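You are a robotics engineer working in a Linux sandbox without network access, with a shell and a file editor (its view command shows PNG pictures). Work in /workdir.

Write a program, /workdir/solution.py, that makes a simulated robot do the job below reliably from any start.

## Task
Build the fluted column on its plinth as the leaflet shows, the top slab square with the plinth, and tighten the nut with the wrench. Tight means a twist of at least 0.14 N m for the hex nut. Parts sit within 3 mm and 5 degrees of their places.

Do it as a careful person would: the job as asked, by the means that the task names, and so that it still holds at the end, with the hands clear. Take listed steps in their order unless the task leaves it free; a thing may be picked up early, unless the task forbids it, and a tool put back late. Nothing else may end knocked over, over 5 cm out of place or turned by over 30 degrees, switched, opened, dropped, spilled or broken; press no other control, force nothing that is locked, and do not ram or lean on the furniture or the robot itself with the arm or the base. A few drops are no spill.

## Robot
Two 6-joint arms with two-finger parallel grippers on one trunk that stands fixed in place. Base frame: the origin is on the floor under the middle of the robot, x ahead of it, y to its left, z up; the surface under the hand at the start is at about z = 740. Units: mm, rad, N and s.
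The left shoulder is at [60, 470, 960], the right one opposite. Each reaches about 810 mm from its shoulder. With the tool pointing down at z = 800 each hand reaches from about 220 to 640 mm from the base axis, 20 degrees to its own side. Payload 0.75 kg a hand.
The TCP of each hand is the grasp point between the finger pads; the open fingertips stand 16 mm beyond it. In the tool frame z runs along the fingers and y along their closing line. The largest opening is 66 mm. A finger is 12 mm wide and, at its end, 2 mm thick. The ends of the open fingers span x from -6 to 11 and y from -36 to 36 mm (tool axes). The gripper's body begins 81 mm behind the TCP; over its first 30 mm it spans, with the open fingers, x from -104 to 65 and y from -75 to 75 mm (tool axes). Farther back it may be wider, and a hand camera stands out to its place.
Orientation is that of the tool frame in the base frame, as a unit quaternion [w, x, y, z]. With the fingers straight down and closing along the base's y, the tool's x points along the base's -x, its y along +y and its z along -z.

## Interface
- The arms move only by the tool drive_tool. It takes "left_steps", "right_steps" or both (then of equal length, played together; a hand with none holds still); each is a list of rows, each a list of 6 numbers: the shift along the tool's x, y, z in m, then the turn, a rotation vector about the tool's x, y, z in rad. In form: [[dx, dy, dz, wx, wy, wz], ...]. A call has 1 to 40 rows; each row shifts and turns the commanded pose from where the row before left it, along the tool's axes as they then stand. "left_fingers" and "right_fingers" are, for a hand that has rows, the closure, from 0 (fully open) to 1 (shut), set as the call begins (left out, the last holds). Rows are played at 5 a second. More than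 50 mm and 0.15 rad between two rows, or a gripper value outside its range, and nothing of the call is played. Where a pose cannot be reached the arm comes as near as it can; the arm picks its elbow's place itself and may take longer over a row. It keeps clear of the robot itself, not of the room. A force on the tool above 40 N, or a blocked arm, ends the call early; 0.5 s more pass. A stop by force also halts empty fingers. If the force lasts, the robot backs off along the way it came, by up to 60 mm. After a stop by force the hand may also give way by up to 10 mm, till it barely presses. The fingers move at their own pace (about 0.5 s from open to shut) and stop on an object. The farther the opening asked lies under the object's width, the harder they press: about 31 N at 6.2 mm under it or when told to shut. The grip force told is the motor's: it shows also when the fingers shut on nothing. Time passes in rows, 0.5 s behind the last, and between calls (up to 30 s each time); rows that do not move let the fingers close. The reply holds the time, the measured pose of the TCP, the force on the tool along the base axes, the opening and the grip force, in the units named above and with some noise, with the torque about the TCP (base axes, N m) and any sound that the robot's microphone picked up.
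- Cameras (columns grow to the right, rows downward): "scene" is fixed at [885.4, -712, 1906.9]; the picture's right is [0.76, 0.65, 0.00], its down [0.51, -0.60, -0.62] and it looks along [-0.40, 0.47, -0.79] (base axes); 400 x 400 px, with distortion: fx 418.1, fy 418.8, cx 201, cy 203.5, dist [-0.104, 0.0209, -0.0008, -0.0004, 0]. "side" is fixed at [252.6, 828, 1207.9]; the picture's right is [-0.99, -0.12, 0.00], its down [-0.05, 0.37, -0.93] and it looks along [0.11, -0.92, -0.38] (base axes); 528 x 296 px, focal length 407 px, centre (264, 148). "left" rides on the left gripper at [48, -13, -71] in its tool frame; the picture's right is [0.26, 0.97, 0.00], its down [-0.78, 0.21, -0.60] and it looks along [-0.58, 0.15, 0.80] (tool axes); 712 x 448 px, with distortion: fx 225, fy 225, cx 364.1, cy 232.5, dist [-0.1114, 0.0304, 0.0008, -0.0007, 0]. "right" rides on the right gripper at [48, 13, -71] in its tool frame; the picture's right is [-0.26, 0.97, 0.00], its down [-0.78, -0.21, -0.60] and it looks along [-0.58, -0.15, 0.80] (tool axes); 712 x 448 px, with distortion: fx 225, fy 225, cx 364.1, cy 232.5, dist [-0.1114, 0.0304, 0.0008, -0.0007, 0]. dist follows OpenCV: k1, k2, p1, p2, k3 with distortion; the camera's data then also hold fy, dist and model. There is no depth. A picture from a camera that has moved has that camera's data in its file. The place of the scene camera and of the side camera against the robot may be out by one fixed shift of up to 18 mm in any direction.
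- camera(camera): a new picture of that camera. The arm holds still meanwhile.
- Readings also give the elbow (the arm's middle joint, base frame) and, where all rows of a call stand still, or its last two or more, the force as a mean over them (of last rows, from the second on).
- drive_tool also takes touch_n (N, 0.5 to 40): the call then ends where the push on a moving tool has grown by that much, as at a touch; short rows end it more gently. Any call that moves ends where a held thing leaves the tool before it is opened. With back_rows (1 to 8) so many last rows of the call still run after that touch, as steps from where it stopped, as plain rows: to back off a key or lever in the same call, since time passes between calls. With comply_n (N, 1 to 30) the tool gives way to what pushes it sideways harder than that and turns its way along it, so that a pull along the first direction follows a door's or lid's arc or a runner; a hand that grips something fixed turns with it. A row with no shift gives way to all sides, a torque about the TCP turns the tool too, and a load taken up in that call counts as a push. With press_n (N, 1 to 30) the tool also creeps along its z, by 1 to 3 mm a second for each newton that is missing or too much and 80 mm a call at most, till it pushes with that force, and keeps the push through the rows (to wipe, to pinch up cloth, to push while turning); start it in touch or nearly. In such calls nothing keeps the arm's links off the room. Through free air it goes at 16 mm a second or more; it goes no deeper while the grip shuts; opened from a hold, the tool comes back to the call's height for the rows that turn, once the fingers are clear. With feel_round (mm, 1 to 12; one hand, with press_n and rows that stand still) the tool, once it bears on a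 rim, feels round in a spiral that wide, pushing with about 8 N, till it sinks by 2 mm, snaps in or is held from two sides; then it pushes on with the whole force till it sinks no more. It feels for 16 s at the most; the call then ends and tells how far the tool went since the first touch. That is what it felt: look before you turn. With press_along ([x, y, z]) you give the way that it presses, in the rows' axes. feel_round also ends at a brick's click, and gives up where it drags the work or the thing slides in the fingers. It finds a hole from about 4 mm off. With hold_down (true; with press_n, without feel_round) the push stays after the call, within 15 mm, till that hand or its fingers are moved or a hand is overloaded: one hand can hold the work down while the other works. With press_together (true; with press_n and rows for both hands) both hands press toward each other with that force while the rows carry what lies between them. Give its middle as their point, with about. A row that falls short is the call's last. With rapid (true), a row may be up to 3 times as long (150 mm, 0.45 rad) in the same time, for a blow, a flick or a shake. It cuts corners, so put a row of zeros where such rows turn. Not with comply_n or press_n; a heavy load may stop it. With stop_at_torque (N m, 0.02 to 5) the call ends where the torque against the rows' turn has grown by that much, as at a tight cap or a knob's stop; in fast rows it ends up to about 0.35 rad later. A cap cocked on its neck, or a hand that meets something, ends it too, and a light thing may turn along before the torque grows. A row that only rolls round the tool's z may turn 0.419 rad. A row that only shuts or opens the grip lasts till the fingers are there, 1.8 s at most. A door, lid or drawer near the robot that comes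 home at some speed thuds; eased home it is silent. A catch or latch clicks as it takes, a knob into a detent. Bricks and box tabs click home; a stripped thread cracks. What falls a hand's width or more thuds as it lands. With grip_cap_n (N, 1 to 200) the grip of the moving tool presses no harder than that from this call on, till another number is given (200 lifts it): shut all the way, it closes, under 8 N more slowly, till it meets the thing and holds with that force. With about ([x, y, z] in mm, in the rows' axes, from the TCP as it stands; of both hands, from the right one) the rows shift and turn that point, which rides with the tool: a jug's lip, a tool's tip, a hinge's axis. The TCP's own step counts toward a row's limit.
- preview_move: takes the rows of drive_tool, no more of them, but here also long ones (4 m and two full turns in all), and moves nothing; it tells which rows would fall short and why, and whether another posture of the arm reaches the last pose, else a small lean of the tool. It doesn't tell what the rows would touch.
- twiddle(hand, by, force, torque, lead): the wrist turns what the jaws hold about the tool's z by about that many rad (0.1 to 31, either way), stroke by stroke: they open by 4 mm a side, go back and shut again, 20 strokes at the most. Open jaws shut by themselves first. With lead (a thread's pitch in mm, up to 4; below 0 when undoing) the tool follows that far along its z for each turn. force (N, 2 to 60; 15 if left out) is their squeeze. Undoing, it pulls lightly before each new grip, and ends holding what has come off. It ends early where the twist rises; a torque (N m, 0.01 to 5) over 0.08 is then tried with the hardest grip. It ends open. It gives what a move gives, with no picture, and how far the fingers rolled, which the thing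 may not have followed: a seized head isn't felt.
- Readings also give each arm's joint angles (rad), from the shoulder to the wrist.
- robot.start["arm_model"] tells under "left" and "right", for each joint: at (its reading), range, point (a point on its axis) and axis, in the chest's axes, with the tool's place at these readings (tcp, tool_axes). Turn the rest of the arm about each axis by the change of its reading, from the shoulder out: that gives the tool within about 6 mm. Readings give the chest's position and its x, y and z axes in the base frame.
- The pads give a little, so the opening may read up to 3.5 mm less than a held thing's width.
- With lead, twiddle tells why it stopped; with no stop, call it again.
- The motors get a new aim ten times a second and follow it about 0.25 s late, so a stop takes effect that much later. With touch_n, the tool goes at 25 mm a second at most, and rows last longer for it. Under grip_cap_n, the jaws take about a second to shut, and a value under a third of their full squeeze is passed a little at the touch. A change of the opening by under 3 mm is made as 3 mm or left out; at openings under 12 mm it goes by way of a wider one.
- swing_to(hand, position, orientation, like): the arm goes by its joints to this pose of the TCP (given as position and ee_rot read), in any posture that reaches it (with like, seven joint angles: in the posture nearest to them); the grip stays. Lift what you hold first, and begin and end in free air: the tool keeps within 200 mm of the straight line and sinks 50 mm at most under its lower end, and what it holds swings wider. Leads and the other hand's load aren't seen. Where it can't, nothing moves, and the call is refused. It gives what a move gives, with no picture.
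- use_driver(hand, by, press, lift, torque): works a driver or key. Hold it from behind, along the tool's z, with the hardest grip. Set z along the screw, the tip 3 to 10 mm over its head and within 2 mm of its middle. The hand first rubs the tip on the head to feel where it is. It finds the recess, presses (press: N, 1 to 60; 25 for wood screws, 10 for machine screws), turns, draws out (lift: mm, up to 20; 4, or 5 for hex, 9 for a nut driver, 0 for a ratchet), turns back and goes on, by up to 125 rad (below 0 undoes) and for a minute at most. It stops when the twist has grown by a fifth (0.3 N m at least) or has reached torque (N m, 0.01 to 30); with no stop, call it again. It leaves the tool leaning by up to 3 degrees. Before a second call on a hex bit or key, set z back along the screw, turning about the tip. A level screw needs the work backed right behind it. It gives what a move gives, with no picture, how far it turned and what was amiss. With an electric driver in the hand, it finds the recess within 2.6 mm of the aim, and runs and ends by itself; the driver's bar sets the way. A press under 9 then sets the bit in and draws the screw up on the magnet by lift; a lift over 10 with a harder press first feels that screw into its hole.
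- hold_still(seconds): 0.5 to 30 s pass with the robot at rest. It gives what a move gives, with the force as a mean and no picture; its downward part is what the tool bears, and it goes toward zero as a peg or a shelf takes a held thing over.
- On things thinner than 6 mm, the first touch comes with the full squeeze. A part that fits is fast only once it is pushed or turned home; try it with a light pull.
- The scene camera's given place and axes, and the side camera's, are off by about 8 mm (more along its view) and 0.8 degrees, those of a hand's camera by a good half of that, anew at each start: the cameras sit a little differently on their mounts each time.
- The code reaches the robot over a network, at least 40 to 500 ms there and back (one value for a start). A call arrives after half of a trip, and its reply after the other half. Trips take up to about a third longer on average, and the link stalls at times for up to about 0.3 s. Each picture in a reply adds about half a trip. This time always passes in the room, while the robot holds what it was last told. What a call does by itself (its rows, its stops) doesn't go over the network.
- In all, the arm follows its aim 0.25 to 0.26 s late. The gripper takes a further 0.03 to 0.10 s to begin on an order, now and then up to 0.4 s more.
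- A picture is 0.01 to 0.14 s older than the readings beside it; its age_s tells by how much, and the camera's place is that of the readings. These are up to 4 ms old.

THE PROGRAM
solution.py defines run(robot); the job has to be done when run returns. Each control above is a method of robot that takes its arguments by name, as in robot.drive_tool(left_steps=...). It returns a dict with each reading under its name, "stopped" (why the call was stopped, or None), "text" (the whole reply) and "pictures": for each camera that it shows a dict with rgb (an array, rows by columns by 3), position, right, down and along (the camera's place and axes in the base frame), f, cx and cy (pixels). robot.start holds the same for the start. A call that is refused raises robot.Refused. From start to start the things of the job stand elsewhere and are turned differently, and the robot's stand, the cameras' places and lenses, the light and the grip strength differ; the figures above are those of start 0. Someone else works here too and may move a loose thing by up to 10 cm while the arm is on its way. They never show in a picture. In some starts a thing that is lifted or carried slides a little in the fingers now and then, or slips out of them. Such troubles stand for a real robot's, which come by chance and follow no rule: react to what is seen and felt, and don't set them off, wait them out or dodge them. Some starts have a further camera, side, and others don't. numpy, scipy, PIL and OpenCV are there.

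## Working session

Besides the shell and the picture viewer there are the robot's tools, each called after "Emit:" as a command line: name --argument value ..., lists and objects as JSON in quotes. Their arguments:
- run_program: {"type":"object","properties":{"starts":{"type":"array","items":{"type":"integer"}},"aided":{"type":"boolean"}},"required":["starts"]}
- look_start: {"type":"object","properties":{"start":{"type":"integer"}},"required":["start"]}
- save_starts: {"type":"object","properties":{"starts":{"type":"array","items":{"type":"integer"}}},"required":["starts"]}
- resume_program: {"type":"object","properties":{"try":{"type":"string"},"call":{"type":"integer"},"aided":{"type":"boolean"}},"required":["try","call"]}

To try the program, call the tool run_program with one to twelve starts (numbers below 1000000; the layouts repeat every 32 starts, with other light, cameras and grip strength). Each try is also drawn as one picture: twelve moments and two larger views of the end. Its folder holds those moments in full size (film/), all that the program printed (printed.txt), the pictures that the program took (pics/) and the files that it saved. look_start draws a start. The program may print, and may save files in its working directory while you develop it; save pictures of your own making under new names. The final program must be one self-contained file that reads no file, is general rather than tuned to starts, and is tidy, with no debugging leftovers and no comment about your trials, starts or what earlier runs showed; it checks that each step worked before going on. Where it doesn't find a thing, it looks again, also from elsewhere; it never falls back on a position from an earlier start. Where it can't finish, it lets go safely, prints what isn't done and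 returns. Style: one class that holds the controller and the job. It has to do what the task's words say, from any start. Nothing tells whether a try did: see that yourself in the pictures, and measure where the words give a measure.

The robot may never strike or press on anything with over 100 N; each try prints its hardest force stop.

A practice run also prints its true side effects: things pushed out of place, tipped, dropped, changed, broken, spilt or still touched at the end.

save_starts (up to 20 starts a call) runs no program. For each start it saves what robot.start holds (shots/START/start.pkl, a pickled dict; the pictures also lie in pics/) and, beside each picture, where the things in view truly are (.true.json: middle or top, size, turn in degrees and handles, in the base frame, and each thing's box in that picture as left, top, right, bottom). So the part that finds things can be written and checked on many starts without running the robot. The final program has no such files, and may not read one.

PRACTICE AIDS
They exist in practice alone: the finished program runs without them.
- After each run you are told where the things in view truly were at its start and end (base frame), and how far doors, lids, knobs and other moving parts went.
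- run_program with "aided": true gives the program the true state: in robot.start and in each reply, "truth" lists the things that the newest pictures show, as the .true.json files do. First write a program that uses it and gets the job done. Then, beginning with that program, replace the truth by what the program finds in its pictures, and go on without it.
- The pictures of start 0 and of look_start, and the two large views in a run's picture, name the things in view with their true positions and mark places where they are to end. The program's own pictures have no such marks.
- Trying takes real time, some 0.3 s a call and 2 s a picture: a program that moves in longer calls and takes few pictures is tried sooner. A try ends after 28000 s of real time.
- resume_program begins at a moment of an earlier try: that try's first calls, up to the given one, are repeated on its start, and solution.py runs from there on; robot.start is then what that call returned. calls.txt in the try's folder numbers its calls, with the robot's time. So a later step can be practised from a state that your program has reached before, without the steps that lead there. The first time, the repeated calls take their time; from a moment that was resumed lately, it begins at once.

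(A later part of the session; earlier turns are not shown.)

```bash
cd /workdir && cat src/60_carry.py src/30_parts.py
```

```text
    # ------------------------------------------------------------ planning a carry

    def loose(self, kind=None):
        return [part for part in self.parts if (kind is None or part.kind is kind) and part.fitted is None]

    def column(self):
        return [part for part in self.parts if part.fitted is not None]

    def whim(self, kind, attempt=0):
        """Random extra costs for a kind's grasps, so that what went wrong is tried in another way."""
        most = min(self.setbacks + attempt, 3)
        return self.rng.uniform(0, most, len(kind.grasps)) + self.rng.uniform(0, most)

    def round_about(self, part, ignoring=()):
        """The solids that fingers at a part have to miss.  They may brush what it lies on, but not a ledge beside it."""
        floor, body = apply(part.pose, part.kind.mesh.points)[:, 2].min(), apply(part.pose, part.kind.balls[:, :3])
        ledges = [s for s in self.standing(self.parts) if 2.5 < top_of(s) - floor < 8 and is_level(part.pose) and distance_to(s, body).min() > 0]
        return self.standing([part, *ignoring], sunk=4) + ledges

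    def takes(self, part, ignoring=(), besides=()):
        """Stations for taking a part from where it lies; a ring that hangs on the tenons has to rise farther."""
        lift, lowest = LIFT, apply(part.pose, part.kind.mesh.points)[:, 2].min()
        if part.kind in TOP_RINGS and self.off_axis(part.pose) < HANGING and lowest > self.on_plinth(COLLAR_TOP / 2)[2, 3]:
            lift = self.on_plinth(ROD_TOP + 6)[2, 3] - lowest
        solids = self.round_about(part, ignoring) + moved(part.kind.solids, part.pose) + list(besides)
        return [Station(hand, part.kind, [shift(z=lift) @ pose, pose], solids, TAKE_PLAY, self.whim(part.kind))
                for hand in SIDE for pose in alike(part.kind, part.pose)]

    def column_to_come(self, kind):
        """The solids of the column as it may stand by the time that a part of this kind is due."""
        return moved([SHAFT] + [CAPITAL] * (kind is not STAVE), self.plinth.pose)

    def hemmed_in_later(self, part):
        """Whether a part will be much harder to reach once the column stands."""
        own = np.array([hold.cost for hold in part.kind.grasps])
        now, later = (min(*[(costs + own).min() for costs in cheapest(self.takes(part, self.loose(), besides), len(own)).values()], 20)
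                      for besides in ([], self.column_to_come(part.kind)))
        return later > max(now + 3.5, 8) and self.off_axis(part.pose) > 65

    def puts(self, part, ways, ignoring=()):
        """Stations for bringing a part along one of these ways, each a list of its poses, an extra cost, and perhaps a hand."""
        solids, balls = self.standing([part, *ignoring], sunk=4), part.kind.balls
        loose = [s for other in self.loose() if other not in (part, *ignoring) for s in moved(other.kind.solids, other.pose)]
        return [Station(hand, part.kind, way, solids, PUT_PLAY, extra) for way, extra, *only in ways for hand in only or SIDE
                if clearances(apply(way[1], balls[:, :3]), balls[:, 3], loose, 9).min() > 4]

    def free_spots(self, part, stance, away):
        """Poses of a part in this stance on bare places, at least that far from the plinth, each with a cost for being cramped or near the edge."""
        mesh, spots, solids = part.kind.mesh, at_height(SPOTS, self.table), self.standing([part])[1:]
        stance = shift(*-apply(stance, mesh.middle)[:2]) @ stance
        radius = np.linalg.norm(apply(stance, mesh.points)[:, :2], axis=1).max()
        room = np.minimum(clearances(spots + 6 * UP, radius, solids, 90), 0.6 * clearances(spots + 120 * UP, radius, solids, 150))
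        margin, height = self.survey.margin(spots), apply(stance, mesh.points)[:, 2].max()
        keep = (room > 22) & (np.linalg.norm(spots - self.plinth.pose[:3, 3], axis=1) > away) & (margin > radius + 20)
        return [(shift(*spot) @ rot_z(yaw) @ stance, cost) for spot, cost in zip(spots[keep], 60 / room[keep] + height / margin[keep])
                for yaw in deg(np.arange(0, 360 / part.kind.turns, 30))]

    def stops(self, part, stance, away, ignoring):
        """For each free spot its cost, and the stations for setting a part down there and for taking it up again."""
        kind = part.kind
        solids = self.standing([part, *ignoring], sunk=4) + self.column_to_come(kind)
        return [(cramped, [Station(hand, kind, [shift(z=LIFT) @ pose] * 2 + [pose], solids + moved(kind.solids, rest), TAKE_PLAY)
                           for hand in SIDE for pose in alike(kind, rest)])
                for rest, cramped in self.free_spots(part, stance, away)]

    def staged(self, part, takes, puts=None, away=140, ignoring=(), stance=np.eye(4)):
        """The cheapest carry to a bare place, from which another grasp leads on to one of the puts."""
        own = np.array([hold.cost for hold in part.kind.grasps])
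        ends = [cheapest(stations, len(own)) for stations in (takes, puts) if stations is not None]
        if not all(np.isfinite(list(end.values())).any() for end in ends):
            return None
        options = [(sum(min((stop.bound + end[stop.hand] + own).min() for stop in stops) for end in ends) + cramped, cramped, stops)
                   for cramped, stops in self.stops(part, stance, away, ignoring)]
        best = None
        for bound, cramped, stops in sorted(options, key=lambda option: option[0])[:60]:
            if bound + 0.7 >= (best.cost if best else np.inf):
                break
            legs = [best_carry(takes, stops, 60)] + ([best_carry(stops, puts, 60)] if puts else [])
            if all(legs) and sum(leg.cost for leg in legs) + cramped < (best.cost if best else np.inf):
                best = legs[0]
                best.cost, best.staged = sum(leg.cost for leg in legs) + cramped, True
        return best

    def relaid(self, part, takes, ignoring):
        """The carry that lays a lying stave down again in such a way that it can be stood up from there."""
        upright = [stop for cramped, stops in self.stops(part, np.eye(4), 140, ignoring)[::7] for stop in stops]
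        return self.staged(part, takes, upright, 140, ignoring, levelled(STAVE.mesh, part.pose, 0))

    def route(self, part, ways, ignoring=(), regrip=1.5):
        """The next carry that gets a part onto one of these ways, or nearer to that; None if there is none.

        Without ways, the part is to go to a bare place."""
        takes = self.takes(part, ignoring)
        puts = self.puts(part, ways, ignoring) if ways else None
        direct = best_carry(takes, puts or [])
        if puts == [] or (direct and direct.cost < AWKWARD + regrip):
            return direct
        staged = self.staged(part, takes, puts, 140 if ways else 240, ignoring)
        if not direct and part.kind is STAVE and part.pose[2, 2] < 0.7 and (not staged or staged.cost > 3 * AWKWARD + regrip):
            return self.relaid(part, takes, ignoring) or staged
        return staged if staged and (not direct or staged.cost + regrip < direct.cost) else direct

    def burdens(self, part):
        """The loose parts that lie on this one."""
        raised = [s for z in range(6, 25, 4) for s in moved(part.kind.solids, shift(z=z) @ part.pose)]
        return [other for other in self.loose()
                if other is not part and clearances(apply(other.pose, other.kind.balls[:, :3]), 0.0, raised, 3).min() < 2.5
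                and apply(other.pose, other.kind.mesh.middle)[2] > apply(part.pose, part.kind.mesh.middle)[2] - 3]

    def in_the_way(self, part, ways):
        """The loose parts that have to go before this one can be carried; none if that would not help."""
        ends = np.array([part.pose[:3, 3]] + [way[-1][:3, 3] for way, *_ in ways[:1]])
        near = sorted((other for other in self.loose() if other is not part),
                      key=lambda other: np.linalg.norm(ends - other.pose[:3, 3] - other.kind.height / 2 * UP, axis=1).min() - other.kind.height)[:5]
        groups = itertools.chain(*(itertools.combinations(near, count) for count in (1, 2)), [near])
        if self.route(part, ways, near, regrip=np.inf):
            return next((group for group in groups if self.route(part, ways, group, regrip=np.inf)), near)
        return []

    # ------------------------------------------------------------ carrying

    def sight(self, view):
        """How far the column so far seems moved in this picture, by what is left of the arm's errors.

        Once the slab is on, the rod's tip has the last word, since the slab has play round the tenons."""
        column = [(part.kind.mesh, part.pose) for part in self.column()]
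        others = [(part.kind.mesh, view.tools[hand] @ part.in_hand) for hand, part in self.held.items() if part]
        others += [(part.kind.mesh, part.pose) for part in self.loose() if part.in_hand is None]
        pivot = self.on_plinth(np.clip(view.eye[2] - TABLE - 100, 0, ROD_TOP))
        fit = fit_pose(joined(column, pivot), pivot, [view], [1.5, 1.5, 1.0, 0.002, 0.002, 0.003], (7, 4, 2.5), others)
        if fit.score < 0.3 or fit.count < 40:
            return np.eye(4)
        change = fit.pose @ inv(pivot)
        if any(part.kind is SLAB for part in self.column()):
            others += [(part.kind.mesh, change @ part.pose) for part in self.column() if part.kind in (SLAB, STRAP, NUT)]
            tip = fit_pose(ROD_TIP, change @ self.plinth.pose, [view], [0.8, 0.8, 0.1, 0, 0, 0], (4, 2.5), others, spacing=1.2)
            if tip.score > 0.45 and tip.count > 15:
                return tip.pose @ inv(self.plinth.pose)
        return change

    def aligned(self, view, seeming=np.eye(4)):
        """The view, moved so that the column appears in its place, or displaced by so much."""
        view.move(seeming @ inv(self.sight(view)))
        return view

    def check(self, part, views, slack, depth):
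        """Fits a part's pose to close pictures, which have to show it within about so many mm across and in height, if it is in sight."""
        mesh = part.kind.mesh
        across = np.linalg.norm(((mesh.points - mesh.middle) @ part.pose[:2, :3].T), axis=1).max()
        tilt = 0.001 if is_level(part.pose) and part.kind is not SPANNER else 1.5 / mesh.radius
        fit, whole = (fit_on_level(mesh, part.pose, views, slack, depth, tilt, 0.02 + 0.6 * slack / across, reaches, blockers)
                      for reaches, blockers in (((10, 5, 3), self.blockers([part])), ((3,), [])))
        if fit.score > SEEN:
            part.pose = fit.pose @ (rot_z(heading(inv(fit.pose) @ part.pose)) if part.kind.turns == ROUND else np.eye(4))
        elif fit.count > 0.4 * whole.count:
            raise Trouble(f"the {part.kind.name} is not where it was expected")
        return fit

    def take(self, part, carry):
        """Picks the part up after two close looks at it; with a lift below zero, the fingers only press on it."""
        hand, hold = carry.hand, carry.grasp
        self.park(OTHER[hand])
        self.fingers(hand, hold.width + 2 * carry.play)
        part.pose = carry.start
        self.travel(hand, inverse(hand, part.pose @ hold.tool @ shift(z=-BACK_OFF)))
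        views = [self.picture(hand)]
        self.check(part, views, 2.0, 0.7)
        self.slide(hand, part.pose @ hold.tool @ shift(z=-18), rest=2)
        views.append(self.picture(hand))
        self.check(part, views, 1.2, 1.5)
        T = part.pose @ hold.tool
        self.slide(hand, T, speed=4, rest=1)
        self.settle(hand, T, shift(*TIP), [1.2, 0.9, 0.9, 1.5, 2, 1.5], tries=4, learn=False)
        if carry.lift > 0:
            self.fingers(hand, 0, rest=2)
            if not (hold.width - 4.5 if carry.lift > 10 else 4) < self.width(hand) < hold.width + 4:
                raise Trouble(f"the {part.kind.name} is not between the fingers")
        part.in_hand = inv(self.tool(hand)) @ part.pose
        part.in_hand[1, 3] -= apply(part.in_hand @ hold.tool, TIP)[1]
        part.fitted, self.held[hand] = None, part
        if part.kind is SPANNER and self.spanner_home is None:
            self.spanner_home = part.pose
        self.withdraw(hand, shift(z=carry.lift) @ self.tool(hand))

    def gauge(self, hand, within=0.8):
        """Finds how the load sits in the fingers and how the hand stands to the column.

        The other hand looks too if it is watching, or if the load has slid and the own camera leaves doubt."""
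        part, views = self.held[hand], [self.picture(hand)]
        mesh, expected, others = part.kind.mesh, part.in_hand, self.blockers()
        pivot = inv(expected) @ shift(*TIP)
        give = np.array([1, 1, 1, 0.12, 1, 0.4]) if part.kind is SPANNER else np.ones(6)
        loosely, firmly = (spread_about(pivot, give * spread) for spread in ([1.5, 0.7, 2.0, 0.06, 0.06, 0.06], [0.6, 0.5, 0.6, 0.025, 0.004, 0.025]))
        firm = fit_pose(mesh, expected, views, firmly, (8, 4, 3), others, carrier=hand)
        slips = [twist_pose(step * sign) for step in np.diag(give * [0, 0, 5, 0.15, 0.15, 0.15])[2:] for sign in (-1, 1)]
        slips += [rot_y(angle * sign) for angle in np.arange(0.3, 1.0, 0.15) for sign in (-1, 1) if firm.score < SEEN]
        slid = [expected @ pivot @ slip @ inv(pivot) for slip in slips]
        fit = best_fit(mesh, [expected] + slid, views, loosely, others, hand)
        fit = firm if firm.score > 0.45 and firm.support > 0.93 * fit.support else fit
        part.in_hand = fit.pose
        self.local = self.sight(views[0])
        for attempt in range(1 if self.watcher else 2):
            if not self.watcher and (fit is firm or (fit.score > 0.45 and fit.doubt[:2].max() < within)):
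                break
            if self.watcher or self.face(OTHER[hand], apply(self.tool(hand) @ fit.pose, mesh.middle * 0.5), 130 + mesh.radius / 2,
                                         unlike=[view.eye for view in views]):
                views.append(self.aligned(self.picture(OTHER[hand]), self.local))
                fit = best_fit(mesh, [fit.pose, expected] + slid, views, loosely, others, hand)
                part.in_hand = fit.pose
        if fit.score < 0.3:
            part.in_hand = expected
            raise Trouble(f"the {part.kind.name} is not to be seen in the hand")
        if part.kind.turns == ROUND:
            part.in_hand = part.in_hand @ rot_z(heading(inv(part.in_hand) @ expected))
        if self.watcher:
            pose = views[0].tools[hand] @ part.in_hand
            seen = fit_pose(mesh, pose, views[1:], [0.7, 0.7, 0.7, 0.003, 0.003, 0.003], (4, 2.5), others)
            if seen.score > 0.45 and seen.count > 20:
                self.local = pose @ inv(seen.pose) @ self.local
        return fit

    def watch(self, hand, poses, elevation):
        """Posts the other hand where it sees the load from another side, clear of it at these poses, and gauges the load."""
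        part = self.held[hand]
        tools = [pose @ inv(part.in_hand) for pose in poses]
        Q = inverse(hand, np.array(tools + [tools[-1] @ shift(z=-BACK_OFF)]))
< truncated lines 228-337 >
...p @ rot_z(turn) @ inv(tip) @ resting for turn in deg([-50, -37, -25, -12, 12, 25, 37, 50])]
                    + [shift(*-gone * share) @ resting for share in np.linspace(0, 1, 12)])

    def lay_flat(self, nut):
        """Pinches a nut that leans or stands on edge across its tilt, and lays it flat on a bare place; False if no hand can."""
        middle, axis = apply(nut.pose, NUT.mesh.middle), nut.pose[:3, 2]
        level, tilt = inv(nut.pose) @ shift(*middle) @ rot_z(np.arctan2(axis[1], axis[0])), np.arccos(axis[2])
        depth = middle[2] - apply(nut.pose, NUT.mesh.points)[:, 2].min()
        holds = Record(grasps=[hold for x in (0, -2.5, 2.5)
                               for hold in grasps((x, 0, 2.5), (0, 1, 0), 14.0, 50, abs(x), lowest=1.5, on=level @ shift(z=-depth))])
        takes = [Station(hand, holds, [shift(z=LIFT) @ nut.pose, nut.pose], self.round_about(nut), 5.0, self.whim(holds)) for hand in SIDE]
        spots = sorted(((cramped + np.linalg.norm(spot[:3, 3] - middle) / 100, shift(*spot[:3, 3] + 12 * UP))
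                        for spot, cramped in self.free_spots(nut, np.eye(4), 170)[::2]), key=lambda spot: spot[0])[:16]
        rightings = [(rot_y(face - tilt + np.sign(tilt - face) * left), 5 * left) for face in (0, np.pi) for left in deg([0, 15, 30])]
        solids = self.standing([nut])
        puts = [Station(hand, holds, [shift(z=z) @ spot @ rot_z(yaw) @ righting @ inv(level) for z in (LIFT, 0)], solids, TAKE_PLAY, cost + more)
                for (cost, spot), (righting, more), yaw, hand in itertools.product(spots, rightings, deg(np.arange(0, 360, 45)), SIDE)]
        carry = best_carry(takes, puts, patience=4000)
        if not carry:
            return False
        self.take(nut, carry)
        hand, (above, release) = carry.hand, carry.way
        self.travel(hand, inverse(hand, above @ inv(nut.in_hand)))
        self.slide(hand, release @ inv(nut.in_hand), speed=4, rest=2)
        self.local = np.eye(4)
        with suppress(Trouble):
            self.let_go(hand, levelled(NUT.mesh, release, self.table))
        return True

    def bring(self, part, ways):
        """Fetches a part onto one of these ways, or else to a bare place; clears the way or changes the grasp where need be."""
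        regrip = 1.5
        for attempt in range(7):
            if part.kind is NUT:
                self.inspect_nut(part)
                if part.pose[2, 2] < 0.94 and self.off_axis(part.pose) > 65 and self.lay_flat(part):
                    continue
            burdens = self.burdens(part)
            carry = None if burdens else self.route(part, ways, regrip=regrip)
            if not carry:
                if not self.set_aside(burdens or self.in_the_way(part, ways)):
                    self.tug_clear(burdens[0] if burdens else part, attempt)
                continue
            self.take(part, carry)
            if not carry.staged:
                self.convey(carry.hand, carry.way)
                return carry
            self.set_down(carry.hand, carry.way)
            if not ways:
                return carry
            regrip += 5
        raise Trouble(f"the {part.kind.name} could not be fetched")


# ---------------------------------------------------------------- the parts

@functools.lru_cache(maxsize=None)
def hand_mesh(width):
    return make_mesh(*[loft(finger_sections(width, side)) for side in (-1, 1)], block(-24, 24, -75, 75, -110, -75),
                     block(-35, 35, -35, 35, -220, -110))


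def placed(part, pose):
    return apply(pose, part[0]), part[1]


def bulge(reach, radius):
    return [(reach - radius * (1 - np.cos(a)), radius * (1 + np.sin(a))) for a in np.linspace(-np.pi / 2, np.pi / 2, 9)]


STAVE_LENGTH, COLLAR, STAVE_HALF = 162.0, 125.3, 6.3
SHAFT_OUTLINE = np.array([(0, 11.4), (0, -11.4), (9.7, -15.6), (11.3, -10.6), (12.3, -5.3), (12.6, 0), (12.3, 5.3),
                          (11.3, 10.6), (9.7, 15.6)]) - [STAVE_HALF, 0]
TENON_OUTLINE = np.array([(0, 11.4), (0, -11.4), (7, -14.4), (8.45, -9.8), (9.35, -4.9), (9.65, 0), (9.35, 4.9),
                          (8.45, 9.8), (7, 14.4)]) - [STAVE_HALF, 0]
# Level axes of a stave that lies on its front or its back, and how far below its middle the fingertips go then.
LYING = [(rot_y(np.pi / 2), 4.0), (rot_y(-np.pi / 2), 5.4)]
PLINTH_TOP, STEP_TOP, BOSS_TOP, ROD_TOP, SLOT_RADIUS = 24.0, 28.0, 47.0, 210.0, 35.3
TENON_TOP, COLLAR_TOP = STEP_TOP + STAVE_LENGTH, STEP_TOP + COLLAR
NUT_HEIGHT, NUT_HALF, PITCH, HEAD_HEIGHT = 6.5, 6.5, 1.25, 5.8
HANDLE = rot_z(deg(166.2)) @ shift(y=3.25)
ROUND = 16
BOARD_TOP, RAIL_TOP, PEG_TOP, RAILS, PEG = 5.0, 17.0, 18.5, (-20, 60), shift(25, -75)


def spanner_mesh():
    """The origin is where the nut sits in the open jaw, whose mouth faces along x."""
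    outer = [(8.8, 7.5), (7.2, 10.5), (2.9, 13.1), (-3.3, 13.9), (-9.5, 12.2), (-15, 5.8), (-16.5, -3), (-12.5, -10.8),
             (-6.3, -14.8), (0.4, -14.7), (5.8, -11.9), (9.4, -7.6)]
    inner = [(9, 6.6), (6, 6.6), (2, 6.6), (-2, 6.6), (-4.8, 6.6), (-7.9, 2.8), (-7.9, -2.8), (-5.2, -6.6), (-3, -6.6),
             (1, -6.6), (6, -6.6), (9.4, -6.6)]
    head = loft([[(*i, 0), (*i, HEAD_HEIGHT), (*o, HEAD_HEIGHT), (*o, 0)] for i, o in zip(inner, outer)])
    handle = loft([[(x, half * y, HEAD_HEIGHT / 2 + 1.5 * z) for y, z in circle(1, 12)]
                   for x, half in ((15, 8.7), (33, 6.85), (85, 5.65), (125, 5.3), (142, 6.1))])
    eye = turned([(7.35, -1.8), (10.1, -1.8), (10.1, 7.6), (7.35, 7.6)], count=20)
    return make_mesh(head, placed(handle, HANDLE), placed(eye, HANDLE @ shift(151.15, -0.25)))


def plinth_mesh():
    corner = 1 / np.cos(np.pi / 8)
    boss = turned([(28.4 * corner, STEP_TOP), (28.4 * corner, 42), (26.2 * corner, BOSS_TOP - 0.3)], False, 8, np.pi / 8)
    rod = turned([(3.7, BOSS_TOP), (3.7, 192.9), (4, 193), (4, ROD_TOP - 1), (3, ROD_TOP)], False, 16)
    strips = [placed(block(60.5, 74.7, -52, 52, 1, 15.2), rot_z(k * np.pi / 2)) for k in range(4)]
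    return make_mesh(block(-60.2, 60.2, -60.2, 60.2, 1, PLINTH_TOP), turned([(41.2, PLINTH_TOP), (41.2, STEP_TOP)], False),
                     boss, rod, *strips)


def grasps(point, closing, width, steepest, cost=0.0, beyond=0.0, lowest=None, on=shift()):
    """Holds with the fingertips at this point, the tool leaning about the closing line.

    Their lower corner goes no deeper than the level lowest, which is the point's unless given.  All is in the axes of on."""
    holds = []
    for lean, flip in itertools.product(deg(np.arange(-steepest, steepest + 1, 10)), (-1, 1)):
        steep, rise = min(abs(lean), 1.4), max(TIP_HALF * abs(np.sin(lean)) - (0 if lowest is None else point[2] - lowest), 0)
        tip = frame(point, -UP, np.multiply(closing, flip)) @ shift(z=-rise) @ rot_y(lean) @ shift(z=beyond * abs(np.sin(lean)))
        holds.append(Record(tool=on @ tip @ shift(*-TIP), width=width, lean=lean, cost=cost + 0.6 * steep ** 2 + 0.8 * np.clip(lean - 0.3, 0, 1.1)))
    return holds


def tug(width, lowest_tip, steepest, on, skew=0.0):
    """Holds for dragging a lying part.  Fingers that come askew open wider, and swing the part into line as they close."""
    opening = (width + 2 * TIP_HALF * abs(np.sin(skew))) / np.cos(skew)
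    return Record(swing=on @ rot_z(skew) @ inv(on), lift=2.0,
                  grasps=grasps((0, 0, lowest_tip), (0, 1, 0), opening, steepest, 3 * abs(skew), on=on @ rot_z(skew)))


def press(top):
    """Holds for dragging a lying part by pressing the fingertips on it, just under this pose."""
    return Record(swing=shift(), lift=-4.0,
                  grasps=[hold for yaw in deg(np.arange(0, 180, 30)) for hold in grasps((0, 0, 1.5), (0, 1, 0), 6.0, 50, 4.0, on=top @ rot_z(yaw))])


def ring_kind(name, mesh, inner, outer, height, level, lowest, rounding=None, turns=ROUND):
    rim = circle((inner + outer) / 2, 20)
    balls = np.c_[at_height(rim, height / 2), np.full(20, np.hypot(outer - inner, height) / 2)]
    body = solid(shift(z=height / 2), (outer, outer, height / 2), outer if rounding is None else rounding, outer - inner)
    holds = [hold for rise, cost in ((0, 0), (3.5, 4))
             for hold in grasps(((inner + outer) / 2, 0, level + rise), (1, 0, 0), outer - inner, 50, cost, lowest=lowest + rise)]
    return Record(name=name, mesh=mesh, solids=[body], balls=balls, height=height, turns=turns, inner=inner, outer=outer, grasps=holds)


def stave_grasps():
    """By the tenon's faces; by its edges, also askew; and by the shaft's edges from the front or the back."""
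    holds = grasps((-1.5, 0, 152), (1, 0, 0), 9.6, 70) + grasps((0.7, 0, 152), (0, 1, 0), 28.8, 130, cost=7.5, beyond=3.5)
    for skew in deg([-20, 20]):
        askew = grasps((0, 0, 0), (0, 1, 0), 27.0, 80, cost=9.5, beyond=8.0, on=shift(0.7, 0, 152) @ rot_z(skew))
        holds += [hold for hold in askew if abs(hold.lean) > 0.8]
    for (lying, depth), (along, cost) in itertools.product(LYING, ((81, 2.0), (22, 3.5))):
        holds += grasps((0, 0, -depth), (0, 1, 0), 31.2, 40, cost, on=shift(z=along) @ lying)
    return holds


# turns: in how many ways a part can lie turned about its z and look the same.
BASE_RING = ring_kind("base ring", make_mesh(turned([(42.3, 0), *bulge(57.8, 7.7), (49.2, 15.5), (49.2, 19.6), (42.3, 19.6)])),
                      42.3, 57.8, 20.0, 4.0, 2.0)
NECK_RING = ring_kind("neck ring", make_mesh(turned([(39.4, 0), *bulge(49.4, 4.7), (39.4, 9.4)])), 39.4, 49.4, 10.0, 2.5, 1.8)
FLARED_RING = ring_kind("flared ring", make_mesh(turned([(39.3, 0), (45.5, 0), (55, 13.5), (55, 15.8), (39.3, 15.8)])),
                        39.3, 55.0, 16.0, 9.0, 7.0)
SLAB = ring_kind("top slab", make_mesh(pierced(circle(57.2 * np.sqrt(2), 4, -np.pi / 4), 39.3, 14, 12)),
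                 39.3, 57.2, 14.0, 6.0, 5.0, rounding=0.0, turns=4)
SLAB.balls = np.vstack([SLAB.balls, np.c_[circle(66, 4, np.pi / 4), [7] * 4, [16] * 4]])
SLAB_TOP = COLLAR_TOP + NECK_RING.height + FLARED_RING.height + SLAB.height
STAVE = Record(
    name="stave", height=STAVE_LENGTH, turns=1,
    mesh=make_mesh(loft([at_height(SHAFT_OUTLINE, 0), at_height(SHAFT_OUTLINE, COLLAR),
                         at_height(TENON_OUTLINE, COLLAR + 0.2), at_height(TENON_OUTLINE, STAVE_LENGTH)])),
    solids=[solid(shift(z=COLLAR / 2), (STAVE_HALF, 14.8, COLLAR / 2), 3), solid(shift(-1.5, 0, 143.6), (4.8, 12.8, 18.4), 1)],
    balls=np.array([(0, y, z, 9) for y in (-7, 7) for z in np.linspace(8, 154, 8)], float),
    grasps=stave_grasps(),
    tugs=[tug(31.2, -depth, 60, shift(z=along) @ lying, skew) for lying, depth in LYING for along in (15, 62, 110) for skew in deg([0, -40, 40])]
    + [press(shift(z=along) @ lying @ shift(z=STAVE_HALF)) for lying, depth in LYING for along in (30, 78, 115)])
STRAP_TOP = SLAB_TOP + 5
STRAP = Record(
    name="strap", height=5.0, turns=2, mesh=make_mesh(pierced([(52, -14), (52, 14), (-52, 14), (-52, -14)], 4.3, 4.8, 4)),
    solids=[solid(shift(z=2.5), (52, 14, 2.5))],
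    balls=np.array([(x, y, 2.5, 7.5) for x in np.linspace(-45, 45, 6) for y in (-7, 7)]),
    grasps=[hold for x in (0, -14, 14) for hold in grasps((x, 0, 0.6), (0, 1, 0), 28.0, 50, abs(x) / 7)],
    tugs=[tug(28.0, 0.6, 50, shift(x)) for x in (36, 47)]
    + [tug(28.0, 0.6, 50, shift(x), skew) for x in (0, 15, 30) for skew in deg([-50, -35, 35, 50])]
    + [press(shift(x, 0, 4.8)) for x in (0, 30)])
NUT = Record(
    name="nut", height=NUT_HEIGHT, turns=6, solids=[solid(shift(z=3.2), (7, 7, 3.2), 7)], balls=np.array([(0, 0, 3.2, 7.0)]),
    mesh=make_mesh(pierced(circle(NUT_HALF / np.cos(np.pi / 6), 6, -np.pi / 6), 4, NUT_HEIGHT - 0.2, 4)),
    grasps=grasps((0, 0, 1.0), (1, 0, 0), 2 * NUT_HALF, 50),
    tugs=[Record(swing=shift(), lift=2.0, grasps=grasps((x, 0, 2.0), (0, 1, 0), 15.0, 80, x, lowest=0)) for x in (0, 2.5)])
SPANNER = Record(
    name="spanner", height=HEAD_HEIGHT, turns=1, mesh=spanner_mesh(),
    solids=[solid(shift(-3.5, 0, 3), (13.5, 14.5, 3), 13), solid(HANDLE @ shift(88, 0, 3.5), (74, 7, 3))],
    balls=np.c_[apply(HANDLE, [(x, 0, 3.5) for x in np.linspace(0, 152, 9)]), [15, 10, 8, 8, 8, 8, 8, 8, 11]],
    grasps=[hold for x, cost in ((75, 0.5), (92, 0)) for hold in grasps(apply(HANDLE, (x, 0, -1.0)), HANDLE[:3, 1], 12.5, 50, cost)])
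PLINTH = Record(
    name="plinth", turns=4, height=PLINTH_TOP, mesh=plinth_mesh(),
    solids=[solid(shift(z=7.5), (75, 52, 7.5)), solid(shift(z=7.5), (52, 75, 7.5)), solid(shift(z=12), (60, 60, PLINTH_TOP - 12)),
            solid(shift(z=BOSS_TOP / 2), (27.8, 27.8, BOSS_TOP / 2), 22), solid(shift(z=ROD_TOP / 2), (4, 4, ROD_TOP / 2), 4)])
ROD_TIP = make_mesh(turned([(4, SLAB_TOP - 8), (4, ROD_TOP - 1), (3, ROD_TOP)], False, 16))
BOARD = Record(
    name="tool board", turns=1, height=BOARD_TOP,
    mesh=make_mesh(block(-45, 45, -100, 100, 1, BOARD_TOP), *[block(-42.5, 42.5, y - 5, y + 5, BOARD_TOP, RAIL_TOP) for y in RAILS],
                   placed(turned([(4.7, BOARD_TOP), (4.7, PEG_TOP), (2.2, PEG_TOP), (2.2, 23)], False, 12), PEG)),
    solids=[solid(shift(), (45, 100, BOARD_TOP)), solid(PEG, (4.7, 4.7, PEG_TOP), 4.7), solid(PEG, (2.2, 2.2, 23), 2.2),
            *[solid(shift(y=y), (42.5, 5, RAIL_TOP)) for y in RAILS]])
RACK = Record(name="rack", turns=2, height=30.0, mesh=make_mesh(block(-125, 125, -60, 60, 1, 30)), solids=[solid(shift(), (126, 61, 30))])
LEAFLET = Record(
    name="leaflet", turns=2, height=0.0,
    mesh=make_mesh(loft([at_height([(-x, -210), (x, -210), (x, 210), (-x, 210)], z) for x, z in ((96, 1), (1, 265))])),
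    solids=[solid(shift(side * (53 - half), 0, 132) @ rot_y(-side * 0.345) @ shift(z=length - 143), (half, 214, length))
            for side in (-1, 1) for half, length in ((7, 143), (30, 95))])
SHAFT, CAPITAL = solid(shift(z=TENON_TOP / 2), (43, 43, TENON_TOP / 2), 43), solid(shift(z=SLAB_TOP - 12), (58, 58, 18))
LEAFLET_ORDER = [PLINTH, BASE_RING, STAVE, NECK_RING, FLARED_RING, SLAB, STRAP, NUT]
TOP_RINGS = LEAFLET_ORDER[3:6]
# Tightening drags the top of the column round a little, so slab and strap are laid this far ahead.
DRAG = deg(2.5)
# A part's place on the plinth, and how far off it may seem when it is seated: along x, y and z (mm), tilt and turn (degrees).
SEATS = {BASE_RING.name: (shift(z=PLINTH_TOP), [2.2, 2.2, 1.3, 1.05, 12]),
         STAVE.name: (shift(SLOT_RADIUS, 0, STEP_TOP), [3, 5.5, 8, 2.5, 11]),
         NECK_RING.name: (shift(z=COLLAR_TOP), [3, 3, 3, 3.5, 12]),
         FLARED_RING.name: (shift(z=COLLAR_TOP + NECK_RING.height), [3, 3, 3, 3.5, 12]),
         SLAB.name: (shift(z=SLAB_TOP - SLAB.height) @ rot_z(DRAG), [3, 3, 3, 3, 4.5]),
         STRAP.name: (shift(z=SLAB_TOP) @ rot_z(np.pi / 2 + DRAG), [3.5, 3.5, 4, 4, 3]),
         NUT.name: (shift(z=ROD_TOP - 4.7), [2.5, 2.5, 3, 12, 31])}
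TABLE_TOP, ROBOT_STAND = solid(shift(450, 0, -50), (900, 1100, 50)), solid(shift(-50, 0, 801), (228, 620, 31))
UNSEEN = Record(solids=[solid(shift(450, 0, 850), (900, 1100, 110)), solid(shift(800, 0, 850), (230, 1100, 165))])
```

```bash
cd /workdir && sed -n 222,342p src/60_carry.py
```

```text
    def watch(self, hand, poses, elevation):
        """Posts the other hand where it sees the load from another side, clear of it at these poses, and gauges the load."""
        part = self.held[hand]
        tools = [pose @ inv(part.in_hand) for pose in poses]
        Q = inverse(hand, np.array(tools + [tools[-1] @ shift(z=-BACK_OFF)]))
        keep_off = [s for q in Q[~np.isnan(Q).any(1)] for s in arm_solids(hand, q, self.width(hand) + 8)]
        keep_off += [s for pose in poses for s in moved(part.kind.solids, pose)]
        point = poses[-1][:3, 3] + (part.kind.height + 6 if part.kind in TOP_RINGS else 4) * UP
        if self.face(OTHER[hand], point, 105 + part.kind.mesh.radius / 3, elevation=elevation, keep_off=keep_off,
                     unlike=[(tools[-1] @ MOUNT[hand])[:3, 3]]):
            self.watcher = OTHER[hand]
        self.gauge(hand)

    def guide(self, hand, poses, allowed, speed=5.0, tries=10, touching=False):
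        """Brings the load straight through these poses; returns what is still amiss at the last, in its own axes."""
        part = self.held[hand]
        way = [self.local @ pose @ inv(part.in_hand) for pose in poses]
        self.slide(hand, *way, speed=speed, rest=1, learn=not touching)
        return self.settle(hand, way[-1], part.in_hand, allowed, tries, learn=not touching)

    def load_pose(self, hand):
        return inv(self.local) @ self.tool(hand) @ self.held[hand].in_hand

    def convey(self, hand, way):
        """Takes the load to the second pose of its way and finds how it sits in the hand."""
        tool = inv(self.held[hand].in_hand)
        self.travel(hand, inverse(hand, way[0] @ tool))
        if gap(*way[:2])[0] > 1:
            self.slide(hand, way[1] @ tool, speed=14, rest=2)
        self.gauge(hand)

    def let_go(self, hand, resting, mishaps=()):
        """Opens the fingers a little, backs them off the load, and finds where it has come to rest: as meant, or near a mishap."""
        part, released = self.held[hand], self.load_pose(hand)
        part.pose, part.in_hand, self.held[hand] = resting, None, None
        self.trail[hand] = [self.tool(hand) @ shift(z=-BACK_OFF)]
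        self.fingers(hand, self.width(hand) + 2 * PUT_PLAY + 2, rest=3)
        self.withdraw(hand, rest=2)
        views = [self.aligned(self.picture(eye)) for eye in (hand, self.watcher) if eye]
        starts = [between(resting, released, share) for share in np.linspace(0, 1, int(gap(resting, released)[0] / 6) + 2)]
        fit = best_fit(part.kind.mesh, starts + list(mishaps), views, AT_REST, self.blockers([part]))
        if fit.score < SEEN:
            raise Trouble(f"the {part.kind.name} did not stay where it was put")
        part.pose = fit.pose

    def lower(self, hand, resting):
        self.local = np.eye(4)
        self.guide(hand, [shift(z=6) @ resting], [3, 3, 1.5, 0.5, 0.5, 3], tries=5)
        self.guide(hand, [resting], [3, 3, 1.2, 0.8, 0.8, 3], speed=2, tries=0, touching=True)
        self.let_go(hand, resting)

    def set_down(self, hand, way):
        self.convey(hand, way)
        self.lower(hand, way[-1])

    def unload(self, hand):
        """Sets the load down in the grasp that it has: the spanner where it was first found, else on a bare place if there is one."""
        part = self.held[hand]
        as_held = Record(grasps=[Record(tool=inv(part.in_hand), width=self.width(hand))])
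        places = self.free_spots(part, np.eye(4), 140) + self.free_spots(part, levelled(part.kind.mesh, part.pose, 0), 140)
        solids = self.standing(sunk=4)
        stations = [Station(hand, as_held, [shift(z=LIFT) @ pose] * 2 + [pose], solids, PUT_PLAY, extra)
                    for pose, extra in places + [(self.spanner_home, -20) if part.kind is SPANNER else (part.pose, 20)]]
        for station in sorted(stations, key=lambda station: station.bound[0])[:80]:
            if np.isfinite(station.bound[0]) and np.isfinite(station.cost(0)):
                self.travel(hand, inverse(hand, station.way[0] @ inv(part.in_hand)))
                with suppress(Trouble):
                    self.gauge(hand)
                return self.lower(hand, station.way[-1])
        raise Trouble(f"there is no place to set the {part.kind.name} down")

    def set_aside(self, group):
        """Carries one of these parts to a bare place; False if none of them can be carried."""
        for part in group:
            carry = None if self.burdens(part) else self.route(part, [])
            if carry:
                self.take(part, carry)
                self.set_down(carry.hand, carry.way)
                return True
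        return False

    def drags(self, part, pose):
        """Straight ways, as shifts, that take a part from this pose to where there is more room, each with a cost."""
        balls, mesh, drags = part.kind.balls, part.kind.mesh, []
        lowest = apply(pose, mesh.points)[:, 2].min()
        around = [s for s in self.standing([part]) if top_of(s) > lowest + 3.5]
        for step, length in itertools.product(circle(1, 16), (25, 50, 90)):
            way = [shift(*step * length * share) for share in np.linspace(0, 1, 6)]
            room = np.array([clearances(apply(T @ pose, balls[:, :3]), balls[:, 3], around, 60).min() for T in way])
            middle = apply(way[-1] @ pose, mesh.middle)
            if room.min() > min(room[0], 5) - 0.5 and room[-1] > 12 and self.survey.margin(middle) > mesh.radius:
                far = min(np.linalg.norm((middle - shoulder)[:2]) for shoulder in SHOULDER.values())
                drags.append((way, 60 / room[-1] + 300 / max(clearances(middle + 120 * UP, 0.0, around, 110), 1) + length / 50
                              + max(far - 550, 0) / 15 + max(-room[0] - 2, 0)))
        return drags

    def tug_clear(self, part, attempt):
        """Drags a part that is hemmed in, by whatever of it the fingers can reach, to where there is more room."""
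        solids, options = self.round_about(part), []
        for pose, holds, hand in itertools.product(alike(part.kind, part.pose), getattr(part.kind, "tugs", []), SIDE):
            takes = [Station(hand, holds, [shift(z=holds.lift) @ pose, pose], solids, 3.0, self.whim(holds, attempt))]
            if np.isfinite(cheapest(takes, len(holds.grasps))[hand]).any():
                puts = [Station(hand, holds, [T @ pose for T in way], solids, 3.0, cost) for way, cost in self.drags(part, pose @ holds.swing)]
                options += [(carry, holds.swing) for carry in [best_carry(takes, puts)] if carry]
        if not options:
            raise Trouble(f"there is no way to carry the {part.kind.name}")
        carry, swing = min(options, key=lambda option: option[0].cost)
        self.take(part, carry)
        hand, start = carry.hand, part.pose
        holding = shift(z=carry.lift) @ start @ inv(part.in_hand)
        self.slide(hand, holding, shift(*(carry.way[-1] - carry.start)[:3, 3]) @ holding, speed=5, rest=2, learn=False)
        self.local = np.eye(4)
        gone, tip = (self.load_pose(hand) - start)[:2, 3], shift(*apply(self.tool(hand), TIP))
        resting = shift(*gone) @ start @ swing
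        self.let_go(hand, resting, [tip @ rot_z(turn) @ inv(tip) @ resting for turn in deg([-50, -37, -25, -12, 12, 25, 37, 50])]
                    + [shift(*-gone * share) @ resting for share in np.linspace(0, 1, 12)])

    def lay_flat(self, nut):
        """Pinches a nut that leans or stands on edge across its tilt, and lays it flat on a bare place; False if no hand can."""
        middle, axis = apply(nut.pose, NUT.mesh.middle), nut.pose[:3, 2]
```

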